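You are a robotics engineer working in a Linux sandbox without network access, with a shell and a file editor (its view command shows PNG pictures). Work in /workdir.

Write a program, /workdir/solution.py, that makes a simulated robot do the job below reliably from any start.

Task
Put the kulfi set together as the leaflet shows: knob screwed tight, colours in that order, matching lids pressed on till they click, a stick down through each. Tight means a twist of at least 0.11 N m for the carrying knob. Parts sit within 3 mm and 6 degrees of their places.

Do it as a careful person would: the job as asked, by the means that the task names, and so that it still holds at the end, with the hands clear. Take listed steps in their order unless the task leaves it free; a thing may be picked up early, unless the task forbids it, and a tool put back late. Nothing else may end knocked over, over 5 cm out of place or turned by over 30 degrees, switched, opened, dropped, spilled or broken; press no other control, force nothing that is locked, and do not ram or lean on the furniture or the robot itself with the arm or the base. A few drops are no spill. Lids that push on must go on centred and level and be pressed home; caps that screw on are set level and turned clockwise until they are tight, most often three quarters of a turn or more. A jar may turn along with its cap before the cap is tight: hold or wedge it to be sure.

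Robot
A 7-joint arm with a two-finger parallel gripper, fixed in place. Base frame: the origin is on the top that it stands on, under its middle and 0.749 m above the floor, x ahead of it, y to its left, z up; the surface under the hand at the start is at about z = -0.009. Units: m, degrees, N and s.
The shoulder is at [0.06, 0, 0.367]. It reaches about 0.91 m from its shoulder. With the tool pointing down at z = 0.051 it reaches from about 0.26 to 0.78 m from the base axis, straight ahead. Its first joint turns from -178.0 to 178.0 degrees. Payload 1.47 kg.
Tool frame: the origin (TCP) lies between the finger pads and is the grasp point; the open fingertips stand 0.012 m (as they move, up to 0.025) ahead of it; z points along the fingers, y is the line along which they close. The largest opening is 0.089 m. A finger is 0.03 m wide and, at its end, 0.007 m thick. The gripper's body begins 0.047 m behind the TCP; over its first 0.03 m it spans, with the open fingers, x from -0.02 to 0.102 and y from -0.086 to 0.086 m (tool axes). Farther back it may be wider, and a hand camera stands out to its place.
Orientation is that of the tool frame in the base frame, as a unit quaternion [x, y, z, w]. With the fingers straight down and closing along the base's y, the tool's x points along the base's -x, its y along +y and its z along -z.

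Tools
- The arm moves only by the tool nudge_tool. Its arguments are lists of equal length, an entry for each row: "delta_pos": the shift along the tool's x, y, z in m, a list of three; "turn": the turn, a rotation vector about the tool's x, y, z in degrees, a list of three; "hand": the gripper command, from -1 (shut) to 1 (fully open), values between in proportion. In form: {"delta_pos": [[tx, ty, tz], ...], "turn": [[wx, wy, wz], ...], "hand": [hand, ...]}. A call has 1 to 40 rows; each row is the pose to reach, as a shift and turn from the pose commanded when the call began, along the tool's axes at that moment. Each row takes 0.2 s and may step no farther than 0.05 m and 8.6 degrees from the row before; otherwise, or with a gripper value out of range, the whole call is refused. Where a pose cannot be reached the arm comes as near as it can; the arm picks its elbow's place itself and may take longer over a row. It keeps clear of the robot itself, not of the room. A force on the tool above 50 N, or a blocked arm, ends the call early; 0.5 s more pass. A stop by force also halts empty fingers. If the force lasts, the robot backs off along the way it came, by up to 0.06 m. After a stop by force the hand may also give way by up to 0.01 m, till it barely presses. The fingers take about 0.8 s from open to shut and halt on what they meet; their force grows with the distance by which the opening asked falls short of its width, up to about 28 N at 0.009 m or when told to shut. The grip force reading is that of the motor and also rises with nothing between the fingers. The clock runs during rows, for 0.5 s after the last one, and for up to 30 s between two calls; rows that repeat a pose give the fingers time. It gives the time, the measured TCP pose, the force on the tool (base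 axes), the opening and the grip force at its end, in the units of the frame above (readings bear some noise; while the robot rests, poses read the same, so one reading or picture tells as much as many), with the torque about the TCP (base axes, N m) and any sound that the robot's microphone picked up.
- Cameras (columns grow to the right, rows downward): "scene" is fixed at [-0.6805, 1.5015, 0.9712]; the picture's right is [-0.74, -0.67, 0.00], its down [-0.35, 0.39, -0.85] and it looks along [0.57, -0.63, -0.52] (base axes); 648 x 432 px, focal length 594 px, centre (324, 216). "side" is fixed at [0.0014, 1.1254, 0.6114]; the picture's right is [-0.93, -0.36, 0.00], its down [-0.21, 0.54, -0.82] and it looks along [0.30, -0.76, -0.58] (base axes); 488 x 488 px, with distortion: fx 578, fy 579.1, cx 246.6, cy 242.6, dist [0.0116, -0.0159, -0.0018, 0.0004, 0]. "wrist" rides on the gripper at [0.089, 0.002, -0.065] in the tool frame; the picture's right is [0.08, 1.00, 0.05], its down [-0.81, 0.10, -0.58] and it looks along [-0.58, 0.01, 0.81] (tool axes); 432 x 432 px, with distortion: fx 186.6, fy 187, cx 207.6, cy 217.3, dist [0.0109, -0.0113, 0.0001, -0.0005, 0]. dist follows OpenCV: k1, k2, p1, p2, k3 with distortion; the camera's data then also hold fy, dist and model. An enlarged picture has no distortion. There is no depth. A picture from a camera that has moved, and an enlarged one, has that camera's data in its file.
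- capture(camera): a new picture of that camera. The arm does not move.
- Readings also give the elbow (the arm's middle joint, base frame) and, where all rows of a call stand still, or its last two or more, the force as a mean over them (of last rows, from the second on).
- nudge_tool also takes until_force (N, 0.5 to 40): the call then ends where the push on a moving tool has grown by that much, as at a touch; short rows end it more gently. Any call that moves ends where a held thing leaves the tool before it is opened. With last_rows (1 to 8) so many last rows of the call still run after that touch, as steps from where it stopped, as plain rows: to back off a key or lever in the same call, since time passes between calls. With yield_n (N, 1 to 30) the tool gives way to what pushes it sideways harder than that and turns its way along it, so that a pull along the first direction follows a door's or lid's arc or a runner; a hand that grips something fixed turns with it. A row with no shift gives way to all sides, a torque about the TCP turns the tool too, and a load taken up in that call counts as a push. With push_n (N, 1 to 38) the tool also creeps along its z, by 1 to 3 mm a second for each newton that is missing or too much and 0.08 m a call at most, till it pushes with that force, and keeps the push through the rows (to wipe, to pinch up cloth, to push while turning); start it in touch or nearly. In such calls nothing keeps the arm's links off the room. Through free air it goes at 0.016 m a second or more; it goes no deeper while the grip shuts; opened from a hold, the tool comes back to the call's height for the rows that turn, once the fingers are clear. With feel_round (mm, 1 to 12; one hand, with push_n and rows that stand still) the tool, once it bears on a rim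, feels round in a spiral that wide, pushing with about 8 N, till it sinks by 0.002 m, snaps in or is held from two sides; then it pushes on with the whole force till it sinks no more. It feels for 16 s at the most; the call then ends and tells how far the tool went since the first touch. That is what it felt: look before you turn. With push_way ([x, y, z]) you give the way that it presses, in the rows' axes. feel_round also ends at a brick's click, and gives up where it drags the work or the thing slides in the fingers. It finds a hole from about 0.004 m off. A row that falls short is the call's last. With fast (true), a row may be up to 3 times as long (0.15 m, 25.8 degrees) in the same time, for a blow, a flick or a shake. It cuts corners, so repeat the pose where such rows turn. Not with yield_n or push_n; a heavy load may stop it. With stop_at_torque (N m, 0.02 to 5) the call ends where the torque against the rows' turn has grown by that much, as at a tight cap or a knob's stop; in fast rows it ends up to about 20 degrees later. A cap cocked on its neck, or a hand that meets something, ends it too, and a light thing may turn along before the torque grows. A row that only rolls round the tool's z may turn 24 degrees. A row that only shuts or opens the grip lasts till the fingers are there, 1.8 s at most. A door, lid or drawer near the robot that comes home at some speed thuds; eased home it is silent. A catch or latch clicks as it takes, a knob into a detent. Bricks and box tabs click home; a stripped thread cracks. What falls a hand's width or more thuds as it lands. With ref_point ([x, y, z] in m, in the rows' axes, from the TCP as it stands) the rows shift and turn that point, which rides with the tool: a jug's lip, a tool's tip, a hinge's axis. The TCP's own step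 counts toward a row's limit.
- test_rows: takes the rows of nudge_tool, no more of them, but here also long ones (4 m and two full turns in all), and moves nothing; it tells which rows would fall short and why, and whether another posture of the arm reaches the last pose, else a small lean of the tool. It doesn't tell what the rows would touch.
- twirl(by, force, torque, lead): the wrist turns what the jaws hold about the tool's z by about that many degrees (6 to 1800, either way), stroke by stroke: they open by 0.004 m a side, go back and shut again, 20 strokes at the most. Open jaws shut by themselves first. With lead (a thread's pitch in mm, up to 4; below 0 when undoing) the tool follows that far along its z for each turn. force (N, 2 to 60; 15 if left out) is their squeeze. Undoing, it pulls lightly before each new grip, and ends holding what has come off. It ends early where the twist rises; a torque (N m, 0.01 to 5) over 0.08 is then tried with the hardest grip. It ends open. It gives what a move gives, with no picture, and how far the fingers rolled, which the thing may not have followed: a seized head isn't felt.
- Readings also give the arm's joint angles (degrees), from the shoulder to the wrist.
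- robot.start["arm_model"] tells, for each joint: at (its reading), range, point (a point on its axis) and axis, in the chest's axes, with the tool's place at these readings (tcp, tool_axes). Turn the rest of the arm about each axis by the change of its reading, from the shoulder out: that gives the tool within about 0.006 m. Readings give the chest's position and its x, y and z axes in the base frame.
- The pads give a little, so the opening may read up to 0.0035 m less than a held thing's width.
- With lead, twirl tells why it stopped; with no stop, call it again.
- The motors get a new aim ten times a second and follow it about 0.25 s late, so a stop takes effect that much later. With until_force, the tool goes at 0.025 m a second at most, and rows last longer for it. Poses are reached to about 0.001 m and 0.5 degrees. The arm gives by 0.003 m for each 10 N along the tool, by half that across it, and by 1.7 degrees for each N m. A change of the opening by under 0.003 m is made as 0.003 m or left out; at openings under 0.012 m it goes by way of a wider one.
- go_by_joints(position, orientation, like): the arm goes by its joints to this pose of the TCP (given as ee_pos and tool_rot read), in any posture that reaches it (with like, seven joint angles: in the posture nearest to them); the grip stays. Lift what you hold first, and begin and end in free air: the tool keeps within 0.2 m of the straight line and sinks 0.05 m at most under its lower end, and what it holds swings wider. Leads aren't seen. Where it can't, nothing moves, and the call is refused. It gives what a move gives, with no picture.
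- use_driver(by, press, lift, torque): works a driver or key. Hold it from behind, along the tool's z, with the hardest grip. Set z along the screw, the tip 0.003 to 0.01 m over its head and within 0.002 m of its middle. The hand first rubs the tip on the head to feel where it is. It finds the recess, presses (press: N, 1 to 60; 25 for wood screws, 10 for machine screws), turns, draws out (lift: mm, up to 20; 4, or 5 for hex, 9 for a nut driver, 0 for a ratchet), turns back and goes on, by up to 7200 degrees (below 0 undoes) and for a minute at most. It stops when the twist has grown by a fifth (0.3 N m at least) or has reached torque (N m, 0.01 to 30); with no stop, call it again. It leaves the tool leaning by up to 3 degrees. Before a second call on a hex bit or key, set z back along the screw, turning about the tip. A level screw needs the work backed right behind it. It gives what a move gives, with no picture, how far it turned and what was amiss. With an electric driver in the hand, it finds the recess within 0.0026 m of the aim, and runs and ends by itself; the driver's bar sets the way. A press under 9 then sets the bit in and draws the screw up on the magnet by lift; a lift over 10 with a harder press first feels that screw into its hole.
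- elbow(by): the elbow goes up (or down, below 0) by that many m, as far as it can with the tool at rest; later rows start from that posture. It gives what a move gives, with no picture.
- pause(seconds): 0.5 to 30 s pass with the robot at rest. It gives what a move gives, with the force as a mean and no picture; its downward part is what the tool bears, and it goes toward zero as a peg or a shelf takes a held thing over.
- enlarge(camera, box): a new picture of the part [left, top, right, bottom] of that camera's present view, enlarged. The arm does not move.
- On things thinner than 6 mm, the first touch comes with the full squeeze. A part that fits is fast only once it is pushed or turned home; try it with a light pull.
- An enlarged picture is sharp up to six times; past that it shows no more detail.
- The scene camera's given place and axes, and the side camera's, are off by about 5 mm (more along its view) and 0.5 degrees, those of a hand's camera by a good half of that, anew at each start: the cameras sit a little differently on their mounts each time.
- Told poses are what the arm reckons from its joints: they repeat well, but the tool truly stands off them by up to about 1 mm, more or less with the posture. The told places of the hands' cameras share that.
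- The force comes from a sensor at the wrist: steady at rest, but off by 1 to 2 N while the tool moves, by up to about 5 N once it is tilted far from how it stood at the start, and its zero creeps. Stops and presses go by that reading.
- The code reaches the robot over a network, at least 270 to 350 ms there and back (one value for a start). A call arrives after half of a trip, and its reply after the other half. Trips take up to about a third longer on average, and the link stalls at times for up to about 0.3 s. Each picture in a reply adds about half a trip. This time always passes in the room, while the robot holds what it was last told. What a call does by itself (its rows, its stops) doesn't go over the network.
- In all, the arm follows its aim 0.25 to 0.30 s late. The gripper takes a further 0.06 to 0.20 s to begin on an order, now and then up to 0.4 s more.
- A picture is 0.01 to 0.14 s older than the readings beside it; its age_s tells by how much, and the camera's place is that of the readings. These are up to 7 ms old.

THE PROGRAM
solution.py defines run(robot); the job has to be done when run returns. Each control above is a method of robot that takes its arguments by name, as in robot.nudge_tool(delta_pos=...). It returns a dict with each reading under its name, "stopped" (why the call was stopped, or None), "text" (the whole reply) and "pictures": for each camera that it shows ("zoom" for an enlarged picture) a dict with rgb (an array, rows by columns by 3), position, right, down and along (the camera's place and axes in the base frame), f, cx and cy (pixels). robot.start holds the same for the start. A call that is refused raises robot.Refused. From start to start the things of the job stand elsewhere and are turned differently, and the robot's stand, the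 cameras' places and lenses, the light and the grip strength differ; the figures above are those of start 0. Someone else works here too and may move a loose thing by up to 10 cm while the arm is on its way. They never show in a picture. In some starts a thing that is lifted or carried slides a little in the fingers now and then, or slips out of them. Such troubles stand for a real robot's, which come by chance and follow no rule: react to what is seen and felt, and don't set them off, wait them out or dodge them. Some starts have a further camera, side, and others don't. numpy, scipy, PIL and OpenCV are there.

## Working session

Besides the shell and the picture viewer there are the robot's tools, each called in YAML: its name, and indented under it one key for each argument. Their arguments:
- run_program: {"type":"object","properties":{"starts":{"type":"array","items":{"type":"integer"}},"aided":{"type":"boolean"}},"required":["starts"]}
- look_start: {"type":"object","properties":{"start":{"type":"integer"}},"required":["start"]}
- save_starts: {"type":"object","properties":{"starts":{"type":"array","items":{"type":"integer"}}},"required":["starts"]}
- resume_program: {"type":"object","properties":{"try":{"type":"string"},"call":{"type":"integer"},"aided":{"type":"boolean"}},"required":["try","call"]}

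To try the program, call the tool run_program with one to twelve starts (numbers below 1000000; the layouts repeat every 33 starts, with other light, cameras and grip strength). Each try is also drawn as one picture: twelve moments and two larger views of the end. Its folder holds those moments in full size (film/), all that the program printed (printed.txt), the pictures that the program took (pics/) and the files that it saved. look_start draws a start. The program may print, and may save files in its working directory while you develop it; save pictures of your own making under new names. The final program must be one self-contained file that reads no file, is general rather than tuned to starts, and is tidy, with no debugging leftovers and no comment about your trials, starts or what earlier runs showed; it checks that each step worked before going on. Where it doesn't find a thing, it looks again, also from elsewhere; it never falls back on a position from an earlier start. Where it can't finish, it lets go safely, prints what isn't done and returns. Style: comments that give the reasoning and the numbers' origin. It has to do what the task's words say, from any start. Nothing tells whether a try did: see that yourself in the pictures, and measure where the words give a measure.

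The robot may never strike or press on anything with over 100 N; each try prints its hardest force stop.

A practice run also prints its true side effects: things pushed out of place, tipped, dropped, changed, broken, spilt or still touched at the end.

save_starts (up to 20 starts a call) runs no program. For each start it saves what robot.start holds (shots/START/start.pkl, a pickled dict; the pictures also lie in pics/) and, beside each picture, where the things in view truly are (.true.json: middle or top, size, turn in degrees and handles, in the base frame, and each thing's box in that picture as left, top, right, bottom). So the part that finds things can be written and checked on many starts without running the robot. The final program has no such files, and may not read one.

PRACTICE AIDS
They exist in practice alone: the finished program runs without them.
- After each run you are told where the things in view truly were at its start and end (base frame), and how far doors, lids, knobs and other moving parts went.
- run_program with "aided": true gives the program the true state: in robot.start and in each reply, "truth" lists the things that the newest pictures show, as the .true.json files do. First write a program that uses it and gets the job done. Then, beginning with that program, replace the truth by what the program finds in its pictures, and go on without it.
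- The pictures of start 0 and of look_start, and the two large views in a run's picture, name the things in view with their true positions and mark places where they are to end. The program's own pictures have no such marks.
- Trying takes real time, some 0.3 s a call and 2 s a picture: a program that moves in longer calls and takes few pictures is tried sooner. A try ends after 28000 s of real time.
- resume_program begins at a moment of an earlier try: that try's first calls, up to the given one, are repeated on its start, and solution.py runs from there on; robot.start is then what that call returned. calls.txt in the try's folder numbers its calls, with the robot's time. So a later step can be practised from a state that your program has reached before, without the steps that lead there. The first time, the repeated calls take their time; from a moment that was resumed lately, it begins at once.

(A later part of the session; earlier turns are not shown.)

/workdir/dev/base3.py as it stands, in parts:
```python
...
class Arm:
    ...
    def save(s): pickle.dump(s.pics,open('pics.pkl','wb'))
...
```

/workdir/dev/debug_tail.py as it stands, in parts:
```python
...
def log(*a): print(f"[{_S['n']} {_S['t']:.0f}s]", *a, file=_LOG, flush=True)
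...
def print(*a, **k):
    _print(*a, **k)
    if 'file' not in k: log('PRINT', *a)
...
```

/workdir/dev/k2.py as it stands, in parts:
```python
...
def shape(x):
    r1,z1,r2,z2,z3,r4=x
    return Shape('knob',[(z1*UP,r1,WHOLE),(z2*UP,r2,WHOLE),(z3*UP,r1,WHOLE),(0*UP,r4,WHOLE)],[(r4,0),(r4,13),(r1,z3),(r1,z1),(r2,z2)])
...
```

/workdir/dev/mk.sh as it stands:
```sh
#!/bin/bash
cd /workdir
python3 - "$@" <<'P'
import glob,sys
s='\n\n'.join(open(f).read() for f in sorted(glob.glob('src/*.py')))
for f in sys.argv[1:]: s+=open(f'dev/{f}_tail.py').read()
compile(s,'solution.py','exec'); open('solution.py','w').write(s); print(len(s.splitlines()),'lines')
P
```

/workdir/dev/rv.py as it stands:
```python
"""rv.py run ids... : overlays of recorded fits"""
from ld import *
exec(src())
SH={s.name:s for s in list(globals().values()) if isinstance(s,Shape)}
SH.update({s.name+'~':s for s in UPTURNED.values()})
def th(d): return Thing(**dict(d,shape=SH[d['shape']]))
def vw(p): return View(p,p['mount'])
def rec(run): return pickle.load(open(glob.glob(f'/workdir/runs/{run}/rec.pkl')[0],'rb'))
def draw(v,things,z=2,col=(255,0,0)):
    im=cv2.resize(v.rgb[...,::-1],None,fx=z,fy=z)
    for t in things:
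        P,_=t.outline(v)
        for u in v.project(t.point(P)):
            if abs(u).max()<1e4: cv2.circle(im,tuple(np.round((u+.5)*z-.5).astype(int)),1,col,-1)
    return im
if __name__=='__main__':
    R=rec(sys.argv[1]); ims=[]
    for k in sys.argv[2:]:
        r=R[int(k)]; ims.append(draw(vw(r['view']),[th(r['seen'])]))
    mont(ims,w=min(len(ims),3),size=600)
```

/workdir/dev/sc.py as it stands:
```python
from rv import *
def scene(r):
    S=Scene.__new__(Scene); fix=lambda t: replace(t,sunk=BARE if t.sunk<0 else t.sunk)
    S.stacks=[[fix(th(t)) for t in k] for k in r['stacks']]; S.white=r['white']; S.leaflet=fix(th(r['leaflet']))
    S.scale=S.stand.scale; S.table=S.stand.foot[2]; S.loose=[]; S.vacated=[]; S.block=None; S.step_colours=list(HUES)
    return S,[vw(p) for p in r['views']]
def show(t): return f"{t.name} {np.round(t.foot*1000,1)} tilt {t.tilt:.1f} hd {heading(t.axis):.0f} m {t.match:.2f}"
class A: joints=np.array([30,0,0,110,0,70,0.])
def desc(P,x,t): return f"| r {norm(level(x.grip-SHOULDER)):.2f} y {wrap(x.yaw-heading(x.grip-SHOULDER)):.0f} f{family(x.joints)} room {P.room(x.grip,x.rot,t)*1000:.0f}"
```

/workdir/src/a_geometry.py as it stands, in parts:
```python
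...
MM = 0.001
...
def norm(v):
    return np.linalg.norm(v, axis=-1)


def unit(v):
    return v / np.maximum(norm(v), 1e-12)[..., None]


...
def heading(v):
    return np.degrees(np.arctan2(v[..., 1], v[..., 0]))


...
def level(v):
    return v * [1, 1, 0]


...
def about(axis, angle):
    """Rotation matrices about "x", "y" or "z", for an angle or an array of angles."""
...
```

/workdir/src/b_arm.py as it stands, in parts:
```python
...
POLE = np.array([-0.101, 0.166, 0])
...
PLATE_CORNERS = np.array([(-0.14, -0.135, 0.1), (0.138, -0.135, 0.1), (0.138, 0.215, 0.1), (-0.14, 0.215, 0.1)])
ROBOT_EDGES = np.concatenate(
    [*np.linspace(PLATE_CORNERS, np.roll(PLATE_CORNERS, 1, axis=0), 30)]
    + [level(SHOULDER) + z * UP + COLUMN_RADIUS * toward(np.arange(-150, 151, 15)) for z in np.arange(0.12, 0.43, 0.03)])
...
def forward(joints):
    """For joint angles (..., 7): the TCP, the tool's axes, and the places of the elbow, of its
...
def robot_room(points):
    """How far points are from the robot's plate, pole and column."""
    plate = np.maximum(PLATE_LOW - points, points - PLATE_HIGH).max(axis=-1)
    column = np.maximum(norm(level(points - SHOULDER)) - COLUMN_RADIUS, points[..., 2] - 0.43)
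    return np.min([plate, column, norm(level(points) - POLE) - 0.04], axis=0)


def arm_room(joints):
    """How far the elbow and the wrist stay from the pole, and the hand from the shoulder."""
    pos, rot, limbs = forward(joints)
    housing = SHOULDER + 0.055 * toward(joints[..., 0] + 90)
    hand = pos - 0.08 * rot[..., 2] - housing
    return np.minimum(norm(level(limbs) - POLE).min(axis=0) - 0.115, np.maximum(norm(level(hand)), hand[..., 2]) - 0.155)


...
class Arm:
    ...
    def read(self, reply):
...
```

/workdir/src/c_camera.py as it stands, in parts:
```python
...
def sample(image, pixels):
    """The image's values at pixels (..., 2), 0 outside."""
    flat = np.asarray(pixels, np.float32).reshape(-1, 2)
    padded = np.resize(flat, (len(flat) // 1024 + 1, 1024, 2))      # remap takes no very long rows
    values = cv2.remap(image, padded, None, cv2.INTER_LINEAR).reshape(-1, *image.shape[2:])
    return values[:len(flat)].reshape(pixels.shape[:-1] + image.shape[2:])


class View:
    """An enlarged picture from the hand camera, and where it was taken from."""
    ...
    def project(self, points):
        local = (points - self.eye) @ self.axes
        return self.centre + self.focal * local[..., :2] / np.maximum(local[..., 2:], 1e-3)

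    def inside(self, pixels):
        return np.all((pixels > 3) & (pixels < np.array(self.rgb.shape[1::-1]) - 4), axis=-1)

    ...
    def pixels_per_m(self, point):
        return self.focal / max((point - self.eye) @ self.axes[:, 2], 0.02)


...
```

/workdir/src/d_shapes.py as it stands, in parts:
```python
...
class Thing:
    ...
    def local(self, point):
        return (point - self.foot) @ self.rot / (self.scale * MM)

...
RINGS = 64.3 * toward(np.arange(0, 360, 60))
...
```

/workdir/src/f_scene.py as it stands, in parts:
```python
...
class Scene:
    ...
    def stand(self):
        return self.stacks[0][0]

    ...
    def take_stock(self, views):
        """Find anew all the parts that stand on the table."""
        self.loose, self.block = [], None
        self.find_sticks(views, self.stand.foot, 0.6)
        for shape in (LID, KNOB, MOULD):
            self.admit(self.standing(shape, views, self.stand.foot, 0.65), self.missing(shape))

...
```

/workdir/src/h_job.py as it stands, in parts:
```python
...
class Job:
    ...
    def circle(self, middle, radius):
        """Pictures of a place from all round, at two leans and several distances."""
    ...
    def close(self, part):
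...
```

```bash
cd /workdir; cat > solution.py <<'P'
import numpy as np
from PIL import Image
def run(robot):
    s=robot.start
    print({k:s[k] for k in ('ee_pos','force','moment','finger_gap','joint angles','stopped')})
    r=robot.pause(seconds=0.5); print({k:r[k] for k in ('ee_pos','force','moment')})
    a=robot.capture(camera='wrist')['pictures']['wrist']['rgb']
    b=robot.enlarge(camera='scene',box=[340,40,560,260])['pictures']['zoom']['rgb']
    A=Image.fromarray(a).resize((600,600)); B=Image.fromarray(b).resize((600,600)); M=Image.new('RGB',(1200,600)); M.paste(A,(0,0)); M.paste(B,(600,0)); M.save('two.png')
P
grep -v REFUSED runs/031_start214/log.txt | awk -F'[][ ]' '$2>=146 && $2<190' | cut -c1-170 | head -24
```

```text
[151 294s] approach at [ 84.  11. -41. 126.   1.  86. -10.]
[154 299s]   #7 fit_held black knob [277.2 180.5 150.7] tilt 2.0 m 0.09 d(tool) [-3.9 -0.6  1.2] turn [ 0.1 -1.9 -0. ]
[154 299s]   #8 fit_held black knob [277.1 179.4 150.9] tilt 13.7 m 0.17 d(tool) [-11.   -0.    8.2] turn [-0.1 13.9  0.1]
[158 304s]   #9 fit_held black knob [279.3 183.1 144.8] tilt 0.3 m 0.10 d(tool) [-3.9 -0.6  0.3] turn [ 0.1  0.  -0.1]
[158 304s]   #10 fit_held black knob [277.4 179.7 144.4] tilt 11.4 m 0.20 d(tool) [-11.1  -0.1   7.9] turn [-0.2 11.4  0.2]
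[159 306s] lower False off [0. 0. 0.] foot-seat [ 1.4  1.3 19.9] F [-0.9 -2.9 17. ] q [ 80.  20. -38. 126.   6.  79. -14.]
[163 312s]   #11 fit_held black knob [276.1 178.4 150.6] tilt 4.3 m 0.10 d(tool) [-5.3 -0.2  2.2] turn [-0.4 -4.2  0.3]
[163 312s]   #12 fit_held black knob [277.  179.1 150.9] tilt 10.2 m 0.16 d(tool) [-10.7   0.1   6.9] turn [-0.2 10.3  0.2]
[167 317s]   #13 fit_held black knob [282.3 185.4 132.6] tilt 0.9 m 0.22 d(tool) [ 4.7 -0.1  7.6] turn [-0.3  1.3  0.3]
[167 317s]   #14 fit_held black knob [277.3 178.3 132.1] tilt 11.9 m 0.20 d(tool) [ 4.4 -0.1  9.5] turn [ -1.4 -11.4   0.9]
[168 319s] lower False off [0. 0. 0.] foot-seat [ 0.8  1.2 18.2] F [-0.3 -2.2 10.7] q [ 80.  20. -38. 126.   6.  78. -14.]
[172 323s]   #15 fit_held black knob [280.5 183.5 132.1] tilt 0.5 m 0.17 d(tool) [ 4.4 -0.1  7.4] turn [ 0.   0.1 -0. ]
[172 323s]   #16 fit_held black knob [276.4 176.5 131.6] tilt 12.9 m 0.28 d(tool) [ 4.5 -0.1  9.1] turn [ -2.1 -12.1   1.4]
[173 325s] lower False off [-0.6 -0.7  0. ] foot-seat [ 0.5  0.6 18. ] F [ 1.  -0.9  9.7] q [ 80.  19. -38. 127.   5.  78. -13.]
[177 329s]   #17 fit_held black knob [281.2 184.6 132.9] tilt 3.6 m 0.16 d(tool) [ 5.2 -0.5  5.4] turn [-0.5 -3.5  0.4]
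[177 329s]   #18 fit_held black knob [275.9 176.8 131.6] tilt 14.3 m 0.29 d(tool) [ 4.  -0.4  9.3] turn [ -1.8 -14.1   1.2]
[178 331s] lower False off [0.6 0.7 0. ] foot-seat [ 1.4  1.7 17.6] F [ 1.4 -1.1  9.2] q [ 79.  20. -37. 126.   6.  78. -13.]
[182 336s]   #19 fit_held black knob [277.4 182.2 124.6] tilt 0.2 m 0.11 d(tool) [ 3.7 -0.2  7.2] turn [-0.1  0.5  0.1]
[182 336s]   #20 fit_held black knob [272. 174. 124.] tilt 15.5 m 0.25 d(tool) [ 4.2 -0.3  9.2] turn [ -2.3 -15.    1.4]
[183 338s] lower False off [-0.9  0.2  0. ] foot-seat [-2.   0.3 14.6] F [-0.9 -1.2  0.3] q [ 79.  19. -37. 127.   6.  77. -13.]
[187 342s]   #21 fit_held black knob [280.5 180.8 124.8] tilt 1.7 m 0.18 d(tool) [ 3.9 -0.3  6.9] turn [-0.8  1.6  0.7]
[187 342s]   #22 fit_held black knob [274.2 172.3 123.9] tilt 15.2 m 0.28 d(tool) [ 4.2 -0.3  9.3] turn [ -1.9 -14.7   1.2]
[188 344s] lower False off [ 0.9 -0.2  0. ] foot-seat [-0.  -1.1 14.1] F [-0.2 -3.3 -0.2] q [ 78.  20. -36. 127.   5.  77. -13.]
```

resume_program:
  try: "035_start248"
  call: 73
  aided: true

```text
start 248: the program ran to its end; ended at 129 s after 3 calls; force stops 0; side effects: kulfi right is still touched; picture: runs/036_start248/film.png
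truly, at the start (base frame, m): kulfi stand middle [0.318, 0.249, 0.056], turned -67.0 degrees; pink kulfi mould middle [0.251, 0.438, 0.048], turned 117.0 degrees; bamboo stick middle [0.381, 0.484, 0.075], turned -86.0 degrees; yellow kulfi mould middle [0.196, 0.417, 0.048], turned 65.0 degrees; bamboo stick middle [0.349, 0.485, 0.075], turned -86.0 degrees; green kulfi mould middle [0.006, 0.493, 0.043], turned -125.0 degrees; bamboo stick middle [0.373, 0.525, 0.075], turned -58.0 degrees; pink kulfi mould middle [0.156, 0.52, 0.048], turned 90.0 degrees; bamboo stick middle [0.346, 0.527, 0.075], turned -86.0 degrees; yellow kulfi mould middle [0.271, 0.583, 0.048], turned -59.0 degrees; bamboo stick middle [0.372, 0.567, 0.075], turned -71.0 degrees; green kulfi mould middle [0.243, 0.494, 0.048], turned -26.0 degrees; bamboo stick middle [0.343, 0.565, 0.075], turned -86.0 degrees; carrying knob middle [0.246, 0.086, 0.019], turned 78.0 degrees; pink mould lid middle [0.26, -0.014, 0.013], turned 111.0 degrees; yellow mould lid middle [0.411, -0.056, 0.013], turned 23.0 degrees
truly, at the end (base frame, m): kulfi stand middle [0.318, 0.249, 0.056], turned -67.0 degrees; pink kulfi mould middle [0.251, 0.438, 0.048], turned 117.0 degrees; bamboo stick middle [0.381, 0.484, 0.075], turned -86.0 degrees; yellow kulfi mould middle [0.196, 0.417, 0.048], turned 65.0 degrees; bamboo stick middle [0.349, 0.485, 0.075], turned -86.0 degrees; green kulfi mould middle [0.006, 0.493, 0.043], turned -125.0 degrees; bamboo stick middle [0.373, 0.525, 0.075], turned -58.0 degrees; pink kulfi mould middle [0.156, 0.52, 0.048], turned 90.0 degrees; bamboo stick middle [0.346, 0.527, 0.075], turned -86.0 degrees; yellow kulfi mould middle [0.271, 0.583, 0.048], turned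 -59.0 degrees; bamboo stick middle [0.372, 0.567, 0.075], turned -71.0 degrees; green kulfi mould middle [0.243, 0.494, 0.048], turned -26.0 degrees; bamboo stick middle [0.343, 0.565, 0.075], turned -86.0 degrees; carrying knob middle [0.246, 0.086, 0.019], turned 78.0 degrees; pink mould lid middle [0.26, -0.014, 0.013], turned 111.0 degrees; yellow mould lid middle [0.411, -0.056, 0.013], turned 23.0 degrees
{'ee_pos': [0.2469, 0.0868, 0.038], 'force': [-0.1, 0.0, 0.6], 'moment': [0.03, -0.01, 0.0], 'finger_gap': 0.0393, 'joint angles': [30.7, 13.0, -3.9, 170.5, 2.1, 6.3, -5.4], 'stopped': "stopped in row 9: the force on the tool changed by as much as was asked; the commanded pose now lies on the row's line, as far along as the tool got"}
{'ee_pos': [0.2469, 0.0867, 0.038], 'force': [-0.4, 0.1, 0.6], 'moment': [0.03, -0.05, 0.0]}
```

View /workdir/runs/036_start248/two.png

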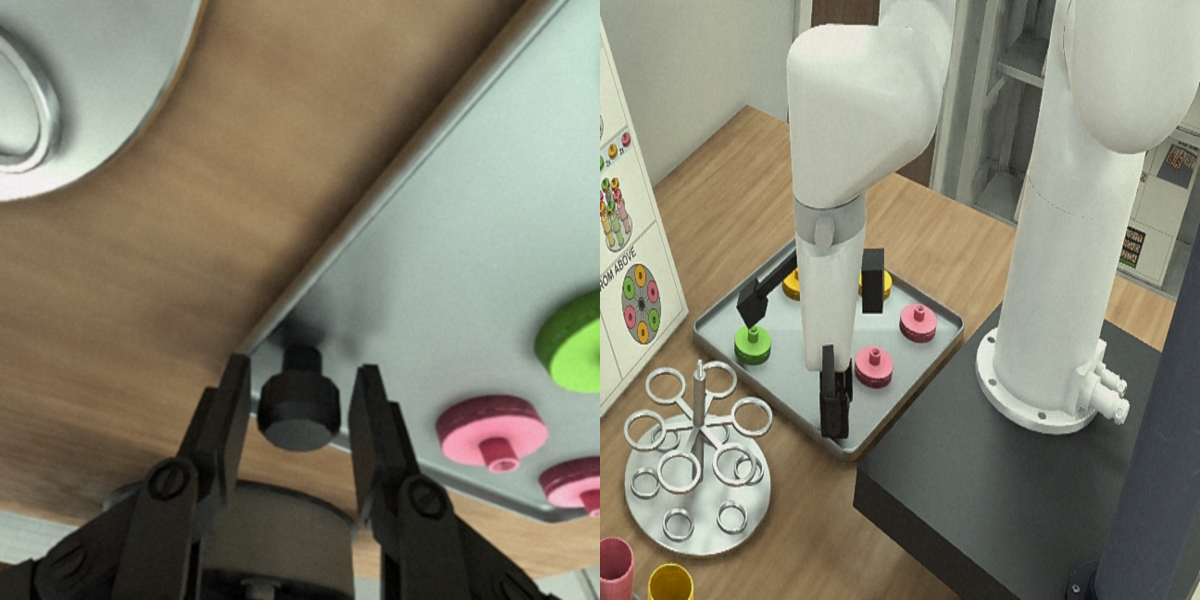

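```bash
cd /workdir/dev; ./mk.sh >/dev/null; cat > v1.py <<'P'
import glob,re,sys; sys.path.insert(0,'..')
from solution import *
np.set_printoptions(precision=0,suppress=True,linewidth=200)
seen=set()
for f in sorted(glob.glob('../runs/0[23]*_start*/log.txt')):
    L=open(f).read().split('\n')
    for i,l in enumerate(L):
        if 'SETBACK' in l and 'arm finds no way' in l and 'REFUSED' in L[i-1]:
            m=re.search(r'moved \[(.*)\]',L[i-1])
            if not m: print(L[i-1][:150]); continue
            q=np.array(m.group(1).split(),float); k=tuple((q/8).round()[:6])
            if k in seen: continue
            seen.add(k); p,R,limbs=forward(q)
            print(f[8:-8],l.split()[0],q,'tcp',p*1000,'elb',limbs[0]*1000,'hous',limbs[1]*1000,'wr',limbs[2]*1000,'pole d',norm(level(limbs)-POLE)*1000,'room %.0f'%(arm_room(q)*1000))
P
python3 v1.py; cat ../runs/0[23]*/log.txt | grep REFUSED | sed -e 's/^[^R]*//' -e 's/\[.*//' -e 's/[0-9.]\+/N/g' | sort | uniq -c
```

```text
025_start151 [1085 [ 142.   -5.  -24.  118.    5.   78. -150.] tcp [-146.  343.  343.] elb [ 56.  31. 663.] hous [117.  63. 661.] wr [-109.  334.  598.] pole d [207. 241. 168.] room 53
025_start151 [1087 [ 120.   -5.   -4.  118.    6.   79. -104.] tcp [-135.  345.  345.] elb [ 50.  25. 663.] hous [113.  56. 663.] wr [-102.  335.  601.] pole d [207. 241. 169.] room 54
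035_start238 [300 [ 56. -23.  41. 135. 144. -32. -35.] tcp [143. 387. 386.] elb [-12. -45. 652.] hous [ 55. -40. 670.] wr [-17. 295. 567.] pole d [229. 258. 154.] room 39
035_start248 [785 [ 44. -35.  40. 120.  23.  82.  35.] tcp [  0. 375. 455.] elb [-61. -70. 630.] hous [  3. -83. 656.] wr [-16. 273. 692.] pole d [239. 269. 137.] room 22
035_start248 [791 [-113.  -22.  -43.  129.  -20.   73.   82.] tcp [-303. -101.  343.] elb [ 56.  82. 653.] hous [ 26. 143. 635.] wr [-248.  -84.  595.] pole d [178. 129. 290.] room 14
035_start248 [827 [ 48. -16.  52. 126.   8.  63.  27.] tcp [-25. 416. 335.] elb [ -4.  -9. 658.] hous [ 64.   1. 673.] wr [-40. 331. 579.] pole d [200. 233. 176.] room 61
035_start248 [834 [ 40. -61.  26. 135. 148. -19. -87.] tcp [230. 280. 652.] elb [-134. -132.  550.] hous [ -82. -171.  577.] wr [  7. 156. 693.] pole d [300. 338. 109.] room -6
035_start248 [931 [  69.  -70.   19.  140. -158.  -12. -154.] tcp [  0. 320. 640.] elb [ -49. -235.  514.] hous [  16. -252.  535.] wr [-30.  68. 690.] pole d [404. 434. 121.] room 6
035_start248 [938 [  52.  -18.   50.  134.   13.   41. -139.] tcp [-41. 457. 331.] elb [ -8. -21. 656.] hous [ 59.  -9. 673.] wr [-41. 309. 542.] pole d [209. 237. 155.] room 40
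035_start248 [1009 [ 43. -35.  41. 119.  23.  82.  35.] tcp [ -2. 379. 459.] elb [-63. -67. 630.] hous [  1. -80. 656.] wr [-20. 275. 695.] pole d [236. 267. 136.] room 21
035_start248 [1025 [ 71.   2.  45. 116.   4.  71. -99.] tcp [-146.  387.  315.] elb [ 40.  57. 659.] hous [103.  87. 657.] wr [-110.  361.  570.] pole d [179. 219. 195.] room 64
035_start248 [1036 [ 86. -25.  14. 130. 140. -21.  88.] tcp [ 84. 449. 475.] elb [ 42. -77. 654.] hous [111. -66. 661.] wr [-10. 270. 636.] pole d [282. 314. 139.] room 24
035_start248 [1037 [ 86. -25.  15. 131. 138. -20.  87.] tcp [ 78. 451. 472.] elb [ 41. -77. 654.] hous [110. -65. 662.] wr [-15. 269. 630.] pole d [281. 313. 134.] room 19
035_start248 [1123 [  76.  -68.   20.  144. -160.  -12. -140.] tcp [-25. 326. 590.] elb [ -19. -241.  523.] hous [  47. -249.  545.] wr [-32.  79. 666.] pole d [416. 440. 111.] room -4
    521 REFUSED go_by_joints it found no way there; nothing moved 
```

```bash
cd /workdir/dev; python3 - <<'P'
import glob,re,collections
D=collections.defaultdict(list)
for f in sorted(glob.glob('../runs/0*_start*')):
    r,s=re.search(r'(\d+)_start(\d+)',f).groups()
    try: L=open(f+'/log.txt').read()
    except: continue
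    if 'DROP' in L or int(r)<20: continue
    n=L.count('heard snap') 
    D[int(s)%33].append(f"{r}_{s}{'' if n>=6 and 'Stopped' not in L else '!'}")
for k in range(33): print(k,*D[k],end=' | ')
P
echo; ls -d ../runs/*_start7 ../runs/*_start40 ../runs/*start106 2>/dev/null
```

```text
0 020_66 025_132! 029_165 031_132 | 1 020_67! 023_100! 025_100 | 2 033_233 | 3 023_102! 025_102! 025_135! 029_168 | 4 033_235 | 5 033_236 | 6 035_237 | 7 035_238! | 8 023_107 025_107 025_140 029_173 035_239 | 9 035_240 | 10 031_208 035_241 | 11 031_209 035_242 | 12 023_111 025_144! 029_177 035_243 | 13 031_211 035_244 | 14 031_212 035_245 | 15 023_114 031_213! 033_213 035_246 | 16 031_214 035_247 | 17 031_215 035_248! | 18 | 19 020_85! 023_118 025_151! 029_184 | 20 020_86! 023_119 029_185 | 21 031_219! | 22 031_220 | 23 031_221 | 24 031_222 | 25 023_124 033_223 | 26 033_224 | 27 033_225 | 28 033_226 | 29 033_227! | 30 033_228 | 31 033_229 | 32 033_230 | 
../runs/003_start7
../runs/008_start7
../runs/019_start40
```

View /workdir/runs/035_start238/film.png

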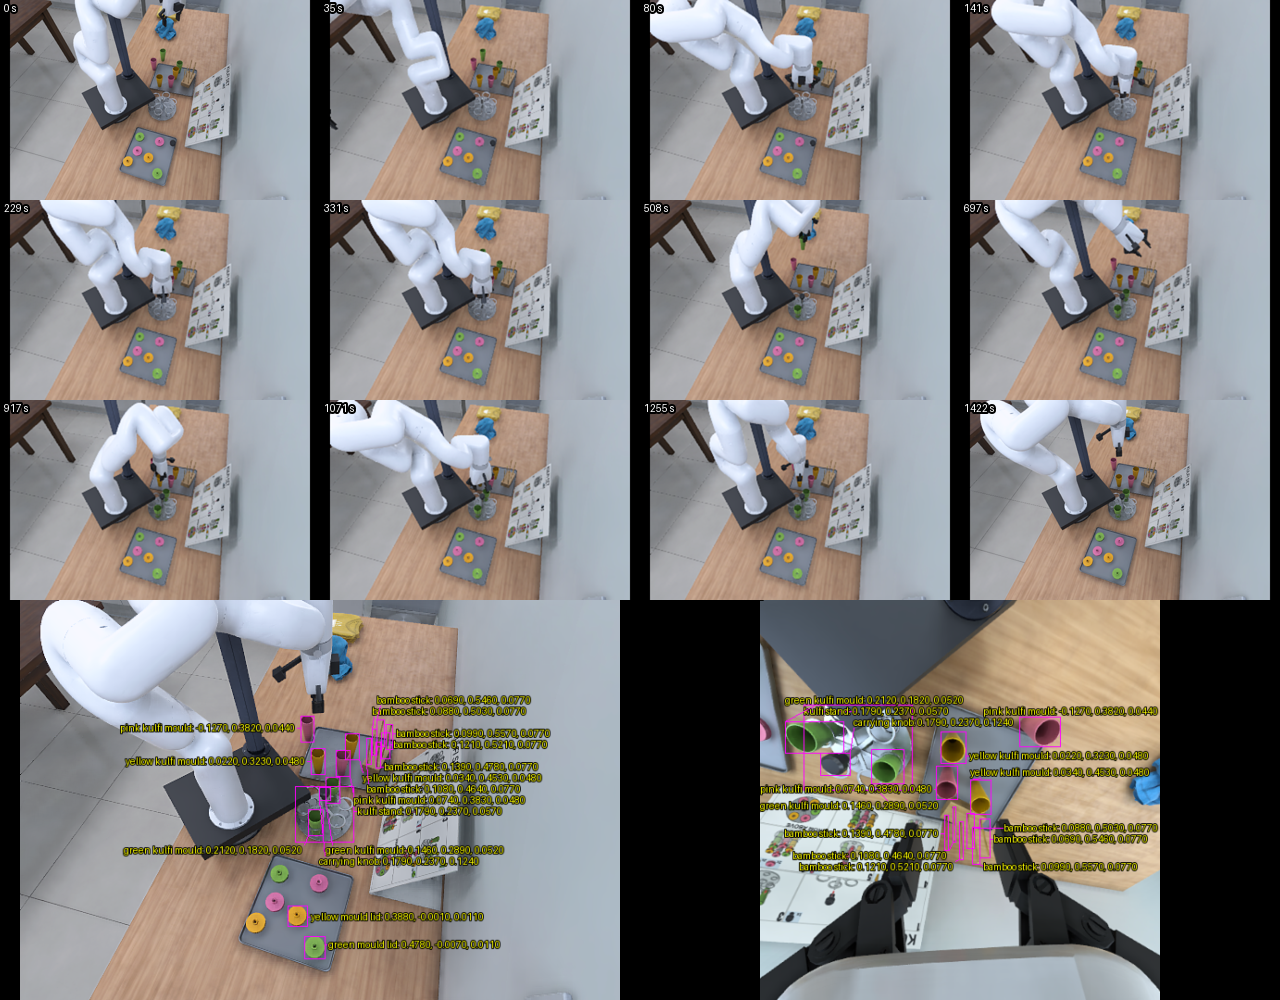

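```bash
cd /workdir/dev; cat > v2.py <<'P'
import sys,pickle; sys.path.insert(0,'..')
from solution import *
from PIL import Image
R=pickle.load(open('../runs/035_start238/rec.pkl','rb'))
st=[r for r in R if r['who']=='stock'][1]
V=[View(v,v['mount']) for v in st['views']]
c=PLATE_CORNERS[2]
V2=sorted(V,key=lambda v:-v.inside(v.project(c))*v.pixels_per_m(c))[:6]
out=[]
for v in V2:
    im=cv2.resize(v.rgb,(480,480)); k=480/v.rgb.shape[0]
    for p in ROBOT_EDGES[:120]:
        x,y=(v.project(p)*k); 
        if abs(x)<2000 and abs(y)<2000: cv2.circle(im,(int(x),int(y)),1,(255,0,0),-1)
    cv2.putText(im,str((v.eye*1000).round()),(5,15),0,0.5,(255,255,0))
    out.append(im)
Image.fromarray(np.vstack([np.hstack(out[:3]),np.hstack(out[3:])])).save('m0.png')
P
python3 v2.py
```

```text
Traceback (most recent call last):
  File "/workdir/dev/v2.py", line 8, in <module>
    V2=sorted(V,key=lambda v:-v.inside(v.project(c))*v.pixels_per_m(c))[:6]
       ~~~~~~^^^^^^^^^^^^^^^^^^^^^^^^^^^^^^^^^^^^^^^^^^^^^^^^^^^^^^^^^^
  File "/workdir/dev/v2.py", line 8, in <lambda>
    V2=sorted(V,key=lambda v:-v.inside(v.project(c))*v.pixels_per_m(c))[:6]
                             ^^^^^^^^^^^^^^^^^^^^^^^
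TypeError: The numpy boolean negative, the `-` operator, is not supported, use the `~` operator or the logical_not function instead.
```

View /workdir/dev/m0.png

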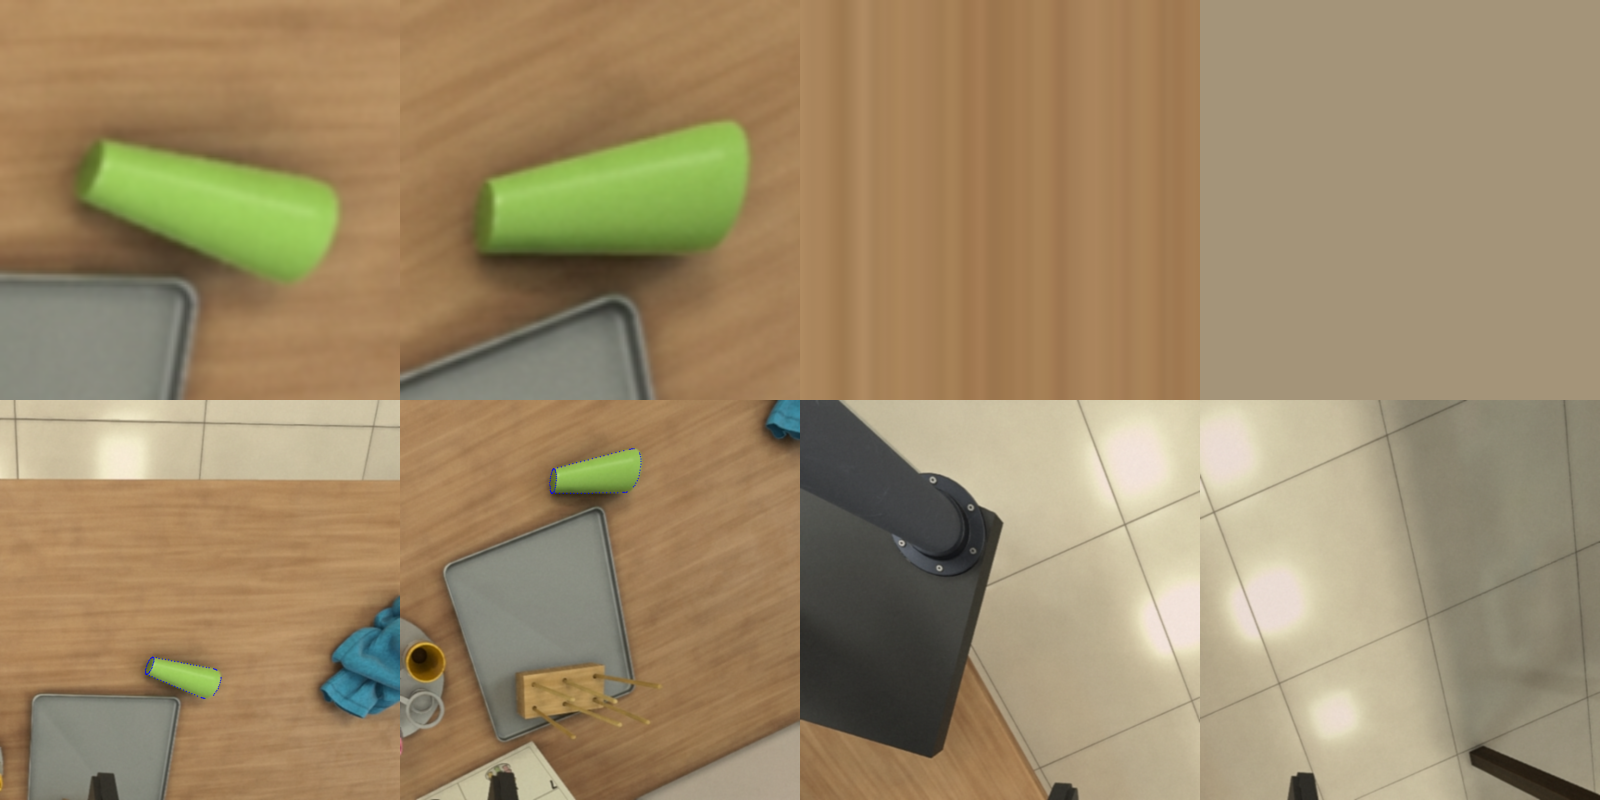

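```bash
cd /workdir/dev; sed -i 's/key=lambda v:-v.inside/key=lambda v:-1.0*v.inside/' v2.py; python3 v2.py
```

```text
(no output)
```

View /workdir/dev/m0.png

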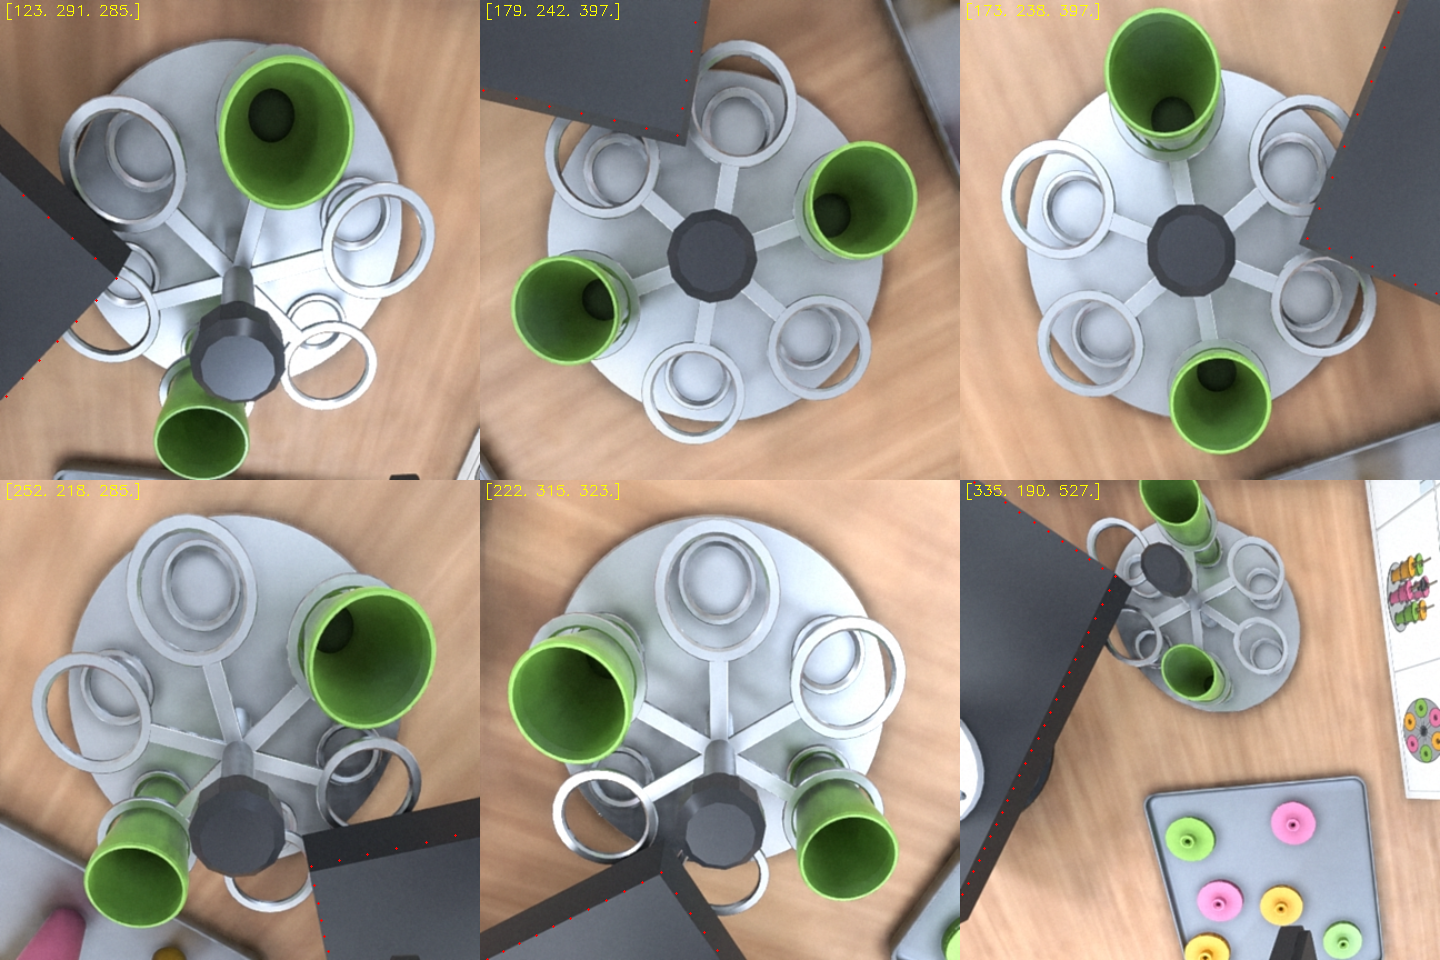

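```bash
cd /workdir/dev; cat > v3.py <<'P'
import sys,json,glob; sys.path.insert(0,'..')
from solution import *
out=[]
for k in range(33):
    T={}
    for f in glob.glob(f'../shots/{k}/**/*.true.json',recursive=True):
        j=json.load(open(f)); j=j if isinstance(j,list) else j.get('things',j)
        for t in j:
            if t['name']=='kulfi stand': T=t
    if not T: print(k,'none'); continue
    s=T['size'][2]/0.124; c=np.array(T['middle']); a=T.get('turn',T.get('turn_deg',T.get('turned')))
    r=c+s*MM*RINGS@about('z',a).T
    out.append((round(robot_room(r).min()*1000),k,round(s,2)))
print(sorted(out)[:10]); print(T)
P
python3 v3.py; cat u3.py | head -40
```

```text
from sc import *
def job_at(run,k,shape):
    R=rec(run); S0,V0=scene(R[0]); S0.take_stock(V0)
    S,V=scene(R[k]); S.take_stock(V)
    S.vacated=[p.foot for p in S0.loose if p.shape is not STICK and not any(map(p.same,S.loose))]
    t=time.time(); miss=S.missing(shape); st=S.strays(shape,V,miss)
    for p in st: print('  stray',p.shape is shape,show(p))
    print(time.time()-t)
    J=Job.__new__(Job); J.scene=S; J.planner=Planner(S,A)
    return J,st
def plan(J,part,shape):
    S=J.scene
    S.loose=[p for p in S.loose if not part.same(p)]
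    keep=S.loose; S.loose=[replace(p,colour='x') if p.name==part.name else p for p in keep]+[part]
    stack=[k for k in S.stacks if NEXT_PART.get(k[-1].shape) is shape and (shape is STICK or k[0].colour==part.colour)][-1]
    seat=seat_on(stack,shape); t=time.time()
    try:
        r,g=J.choose(seat); print('pick lean',r.lean,'tilt',round(angle_between(-r.rot[:,2],UP)),desc(J.planner,r,r.part),'direct' if seat in g else len(g),round(time.time()-t,1))
        if seat not in g:
            o=J.planner.route(g,[r.lean],setting=True); print('   lay',show(o.part),'tilt',round(angle_between(-o.rot[:,2],UP)),desc(J.planner,o,o.part))
    except Setback as e: print(e,time.time()-t)
    S.loose=keep
if __name__=='__main__':
    J,st=job_at('031_start219',65,LID); p=plainest(st); plan(J,p,LID)
    plan(J,replace(p,rot=np.eye(3)),LID)
    J.scene.stacks[0].pop()
    plan(J,Thing(UPTURNED[KNOB],p.foot,p.scale,colour='black'),KNOB)Traceback (most recent call last):
  File "/workdir/dev/v3.py", line 11, in <module>
    s=T['size'][2]/0.124; c=np.array(T['middle']); a=T.get('turn',T.get('turn_deg',T.get('turned')))
                                     ~^^^^^^^^^^
KeyError: 'middle'
```

```bash
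cd /workdir/dev; grep -A14 '"kulfi stand"' ../shots/7/pics/*scene.true.json | tr -d ' \n' | cut -c1-400; echo; cat sc.py
```

```text
{"time_s":0.0,"things":[{"name":"kulfistand","centre":[0.179,0.237,0.057],"size":[0.177,0.177,0.122],"yaw":-58.0,"tilt":0,"foot_top_z":[-0.004,0.118],"box":[315,168,386,245]},{"name":"greenkulfimould","centre":[-0.166,0.49,0.044],"size":[0.043,0.043,0.096],"yaw":-51.0,"tilt":0,"foot_top_z":[-0.004,0.092],"box":[250,358,275,390]},{"name":"bamboostick","centre":[0.139,0.478,0.077],"size":[0.005,0.00

from rv import *
def scene(r):
    S=Scene.__new__(Scene); fix=lambda t: replace(t,sunk=BARE if t.sunk<0 else t.sunk)
    S.stacks=[[fix(th(t)) for t in k] for k in r['stacks']]; S.white=r['white']; S.leaflet=fix(th(r['leaflet']))
    S.scale=S.stand.scale; S.table=S.stand.foot[2]; S.loose=[]; S.vacated=[]; S.block=None; S.step_colours=list(HUES)
    return S,[vw(p) for p in r['views']]
def show(t): return f"{t.name} {np.round(t.foot*1000,1)} tilt {t.tilt:.1f} hd {heading(t.axis):.0f} m {t.match:.2f}"
class A: joints=np.array([30,0,0,110,0,70,0.])
def desc(P,x,t): return f"| r {norm(level(x.grip-SHOULDER)):.2f} y {wrap(x.yaw-heading(x.grip-SHOULDER)):.0f} f{family(x.joints)} room {P.room(x.grip,x.rot,t)*1000:.0f}"
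```

```bash
cd /workdir/dev; sed -i "s/T\['middle'\]/T['centre']/; s/a=T.get.*/a=T['yaw']/; s/; print(T)//" v3.py; python3 v3.py
cat > v4.py <<'P'
from sc import *
from PIL import Image
R=rec('035_start238'); S,V=scene(R[0]); S.take_stock(V)
c=S.stand.foot; t=np.arange(-0.3,0.3,0.00075)
P=c+np.stack(np.meshgrid(t,t,[0.01]),-1)[:,:,0]
best=np.zeros(P.shape[:2]); im=np.zeros(P.shape,np.uint8)
for v in V:
    px=v.project(P); w=v.inside(px)*unit(v.eye-P)[...,2]; m=w>best; im[m]=sample(v.rgb,px)[m]; best=np.maximum(best,w)
d=unit(level(S.leaflet.rot[:,1])); print(heading(d),S.leaflet.local(c))
for k,col in ((0,(255,0,0)),(0.034,(0,0,255))):
    q=(k*d+0.3)/0.00075; cv2.circle(im,(int(q[0]),int(q[1])),int(0.0895*S.scale/0.00075),col,1)
Image.fromarray(im[::-1]).save('m0.png')
P
python3 v4.py
```

```text
[(11, 7, 0.98), (47, 20, 1.08), (50, 27, 1.07), (55, 10, 1.06), (57, 8, 1.06), (65, 6, 1.02), (70, 24, 1.0), (71, 30, 0.98), (77, 15, 1.02), (77, 28, 0.93)]
40.40376400460743 [  1.7755 -89.7547 151.5694]
```

View /workdir/dev/m0.png

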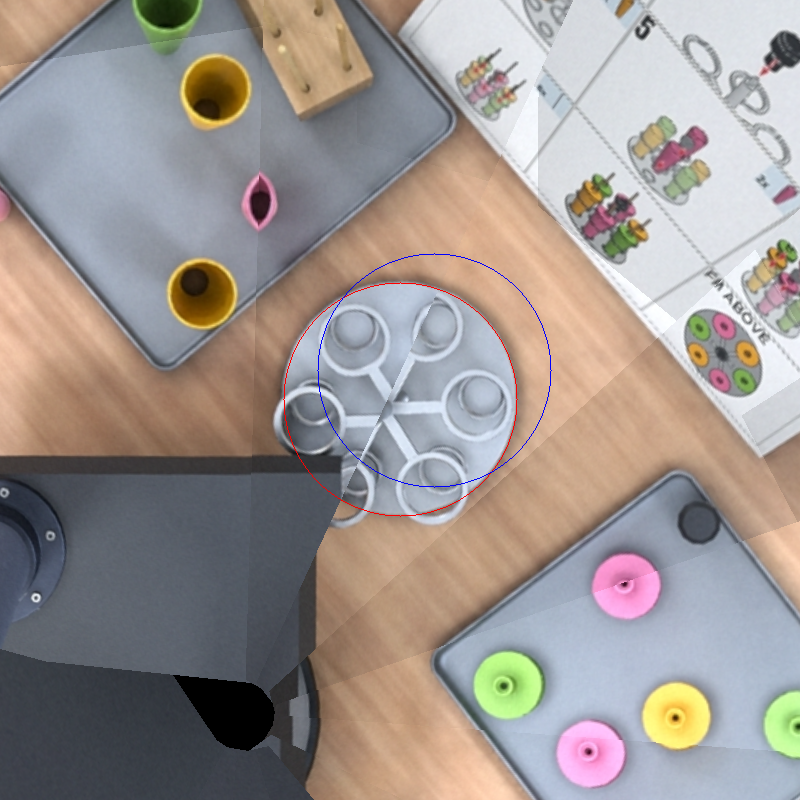

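```bash
cd /workdir/dev; cat > v5.py <<'P'
import glob,re,sys; sys.path.insert(0,'..')
from solution import *
np.set_printoptions(precision=0,suppress=True,linewidth=200)
def d(q):
    upper = about("z", q[0]) @ about("y", q[1]) @ about("z", q[2]); fore = upper @ about("y", q[3])
    p,R,l=forward(q); t=np.linspace(0,1,30)[:,None]
    a=norm(level(l[0]+t*(l[2]-l[0]))-POLE).min()
    b=norm(level(l[2]-t*0.25*fore[:,2])-POLE).min()
    return np.array([a,b])*1000
bad=[];ok=[]
for f in sorted(glob.glob('../runs/0[23]*_start*/log.txt')):
    L=open(f).read().split('\n')
    for i,l in enumerate(L):
        if 'SETBACK' in l and 'arm finds no way' in l and 'REFUSED' in L[i-1]:
            bad.append(tuple(d(np.array(re.search(r'moved \[(.*)\]',L[i-1]).group(1).split(),float)).round()))
        m=re.search(r'(?:approach at|close.* q) \[(.*)\]',l)
        if m: ok.append((*d(np.array(m.group(1).split(),float)).round(),f[8:-8]))
print(np.array(sorted(set(bad))).T); print([(int(a),int(b),c) for a,b,c in sorted(ok)[:14]])
P
python3 v5.py
```

```text
[[ 67.  69.  70.  71.  73.  74.  74.  78.  78.  86. 101. 102. 106. 111. 121. 149. 150. 151. 152. 153.]
 [ 57.  59.  61.  61.  74.  65.  74.  70.  79.  77.  99.  98. 104. 111. 121. 136. 137. 139. 141. 142.]]
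[(87, 84, '030_start34'), (90, 89, '025_start100'), (99, 105, '032_start34'), (101, 153, '033_start226'), (102, 102, '023_start100'), (104, 189, '031_start209'), (105, 105, '032_start34'), (111, 87, '025_start151'), (114, 195, '030_start44'), (116, 93, '023_start107'), (116, 197, '035_start242'), (118, 119, '025_start100'), (119, 120, '020_start67'), (119, 121, '030_start34')]
```

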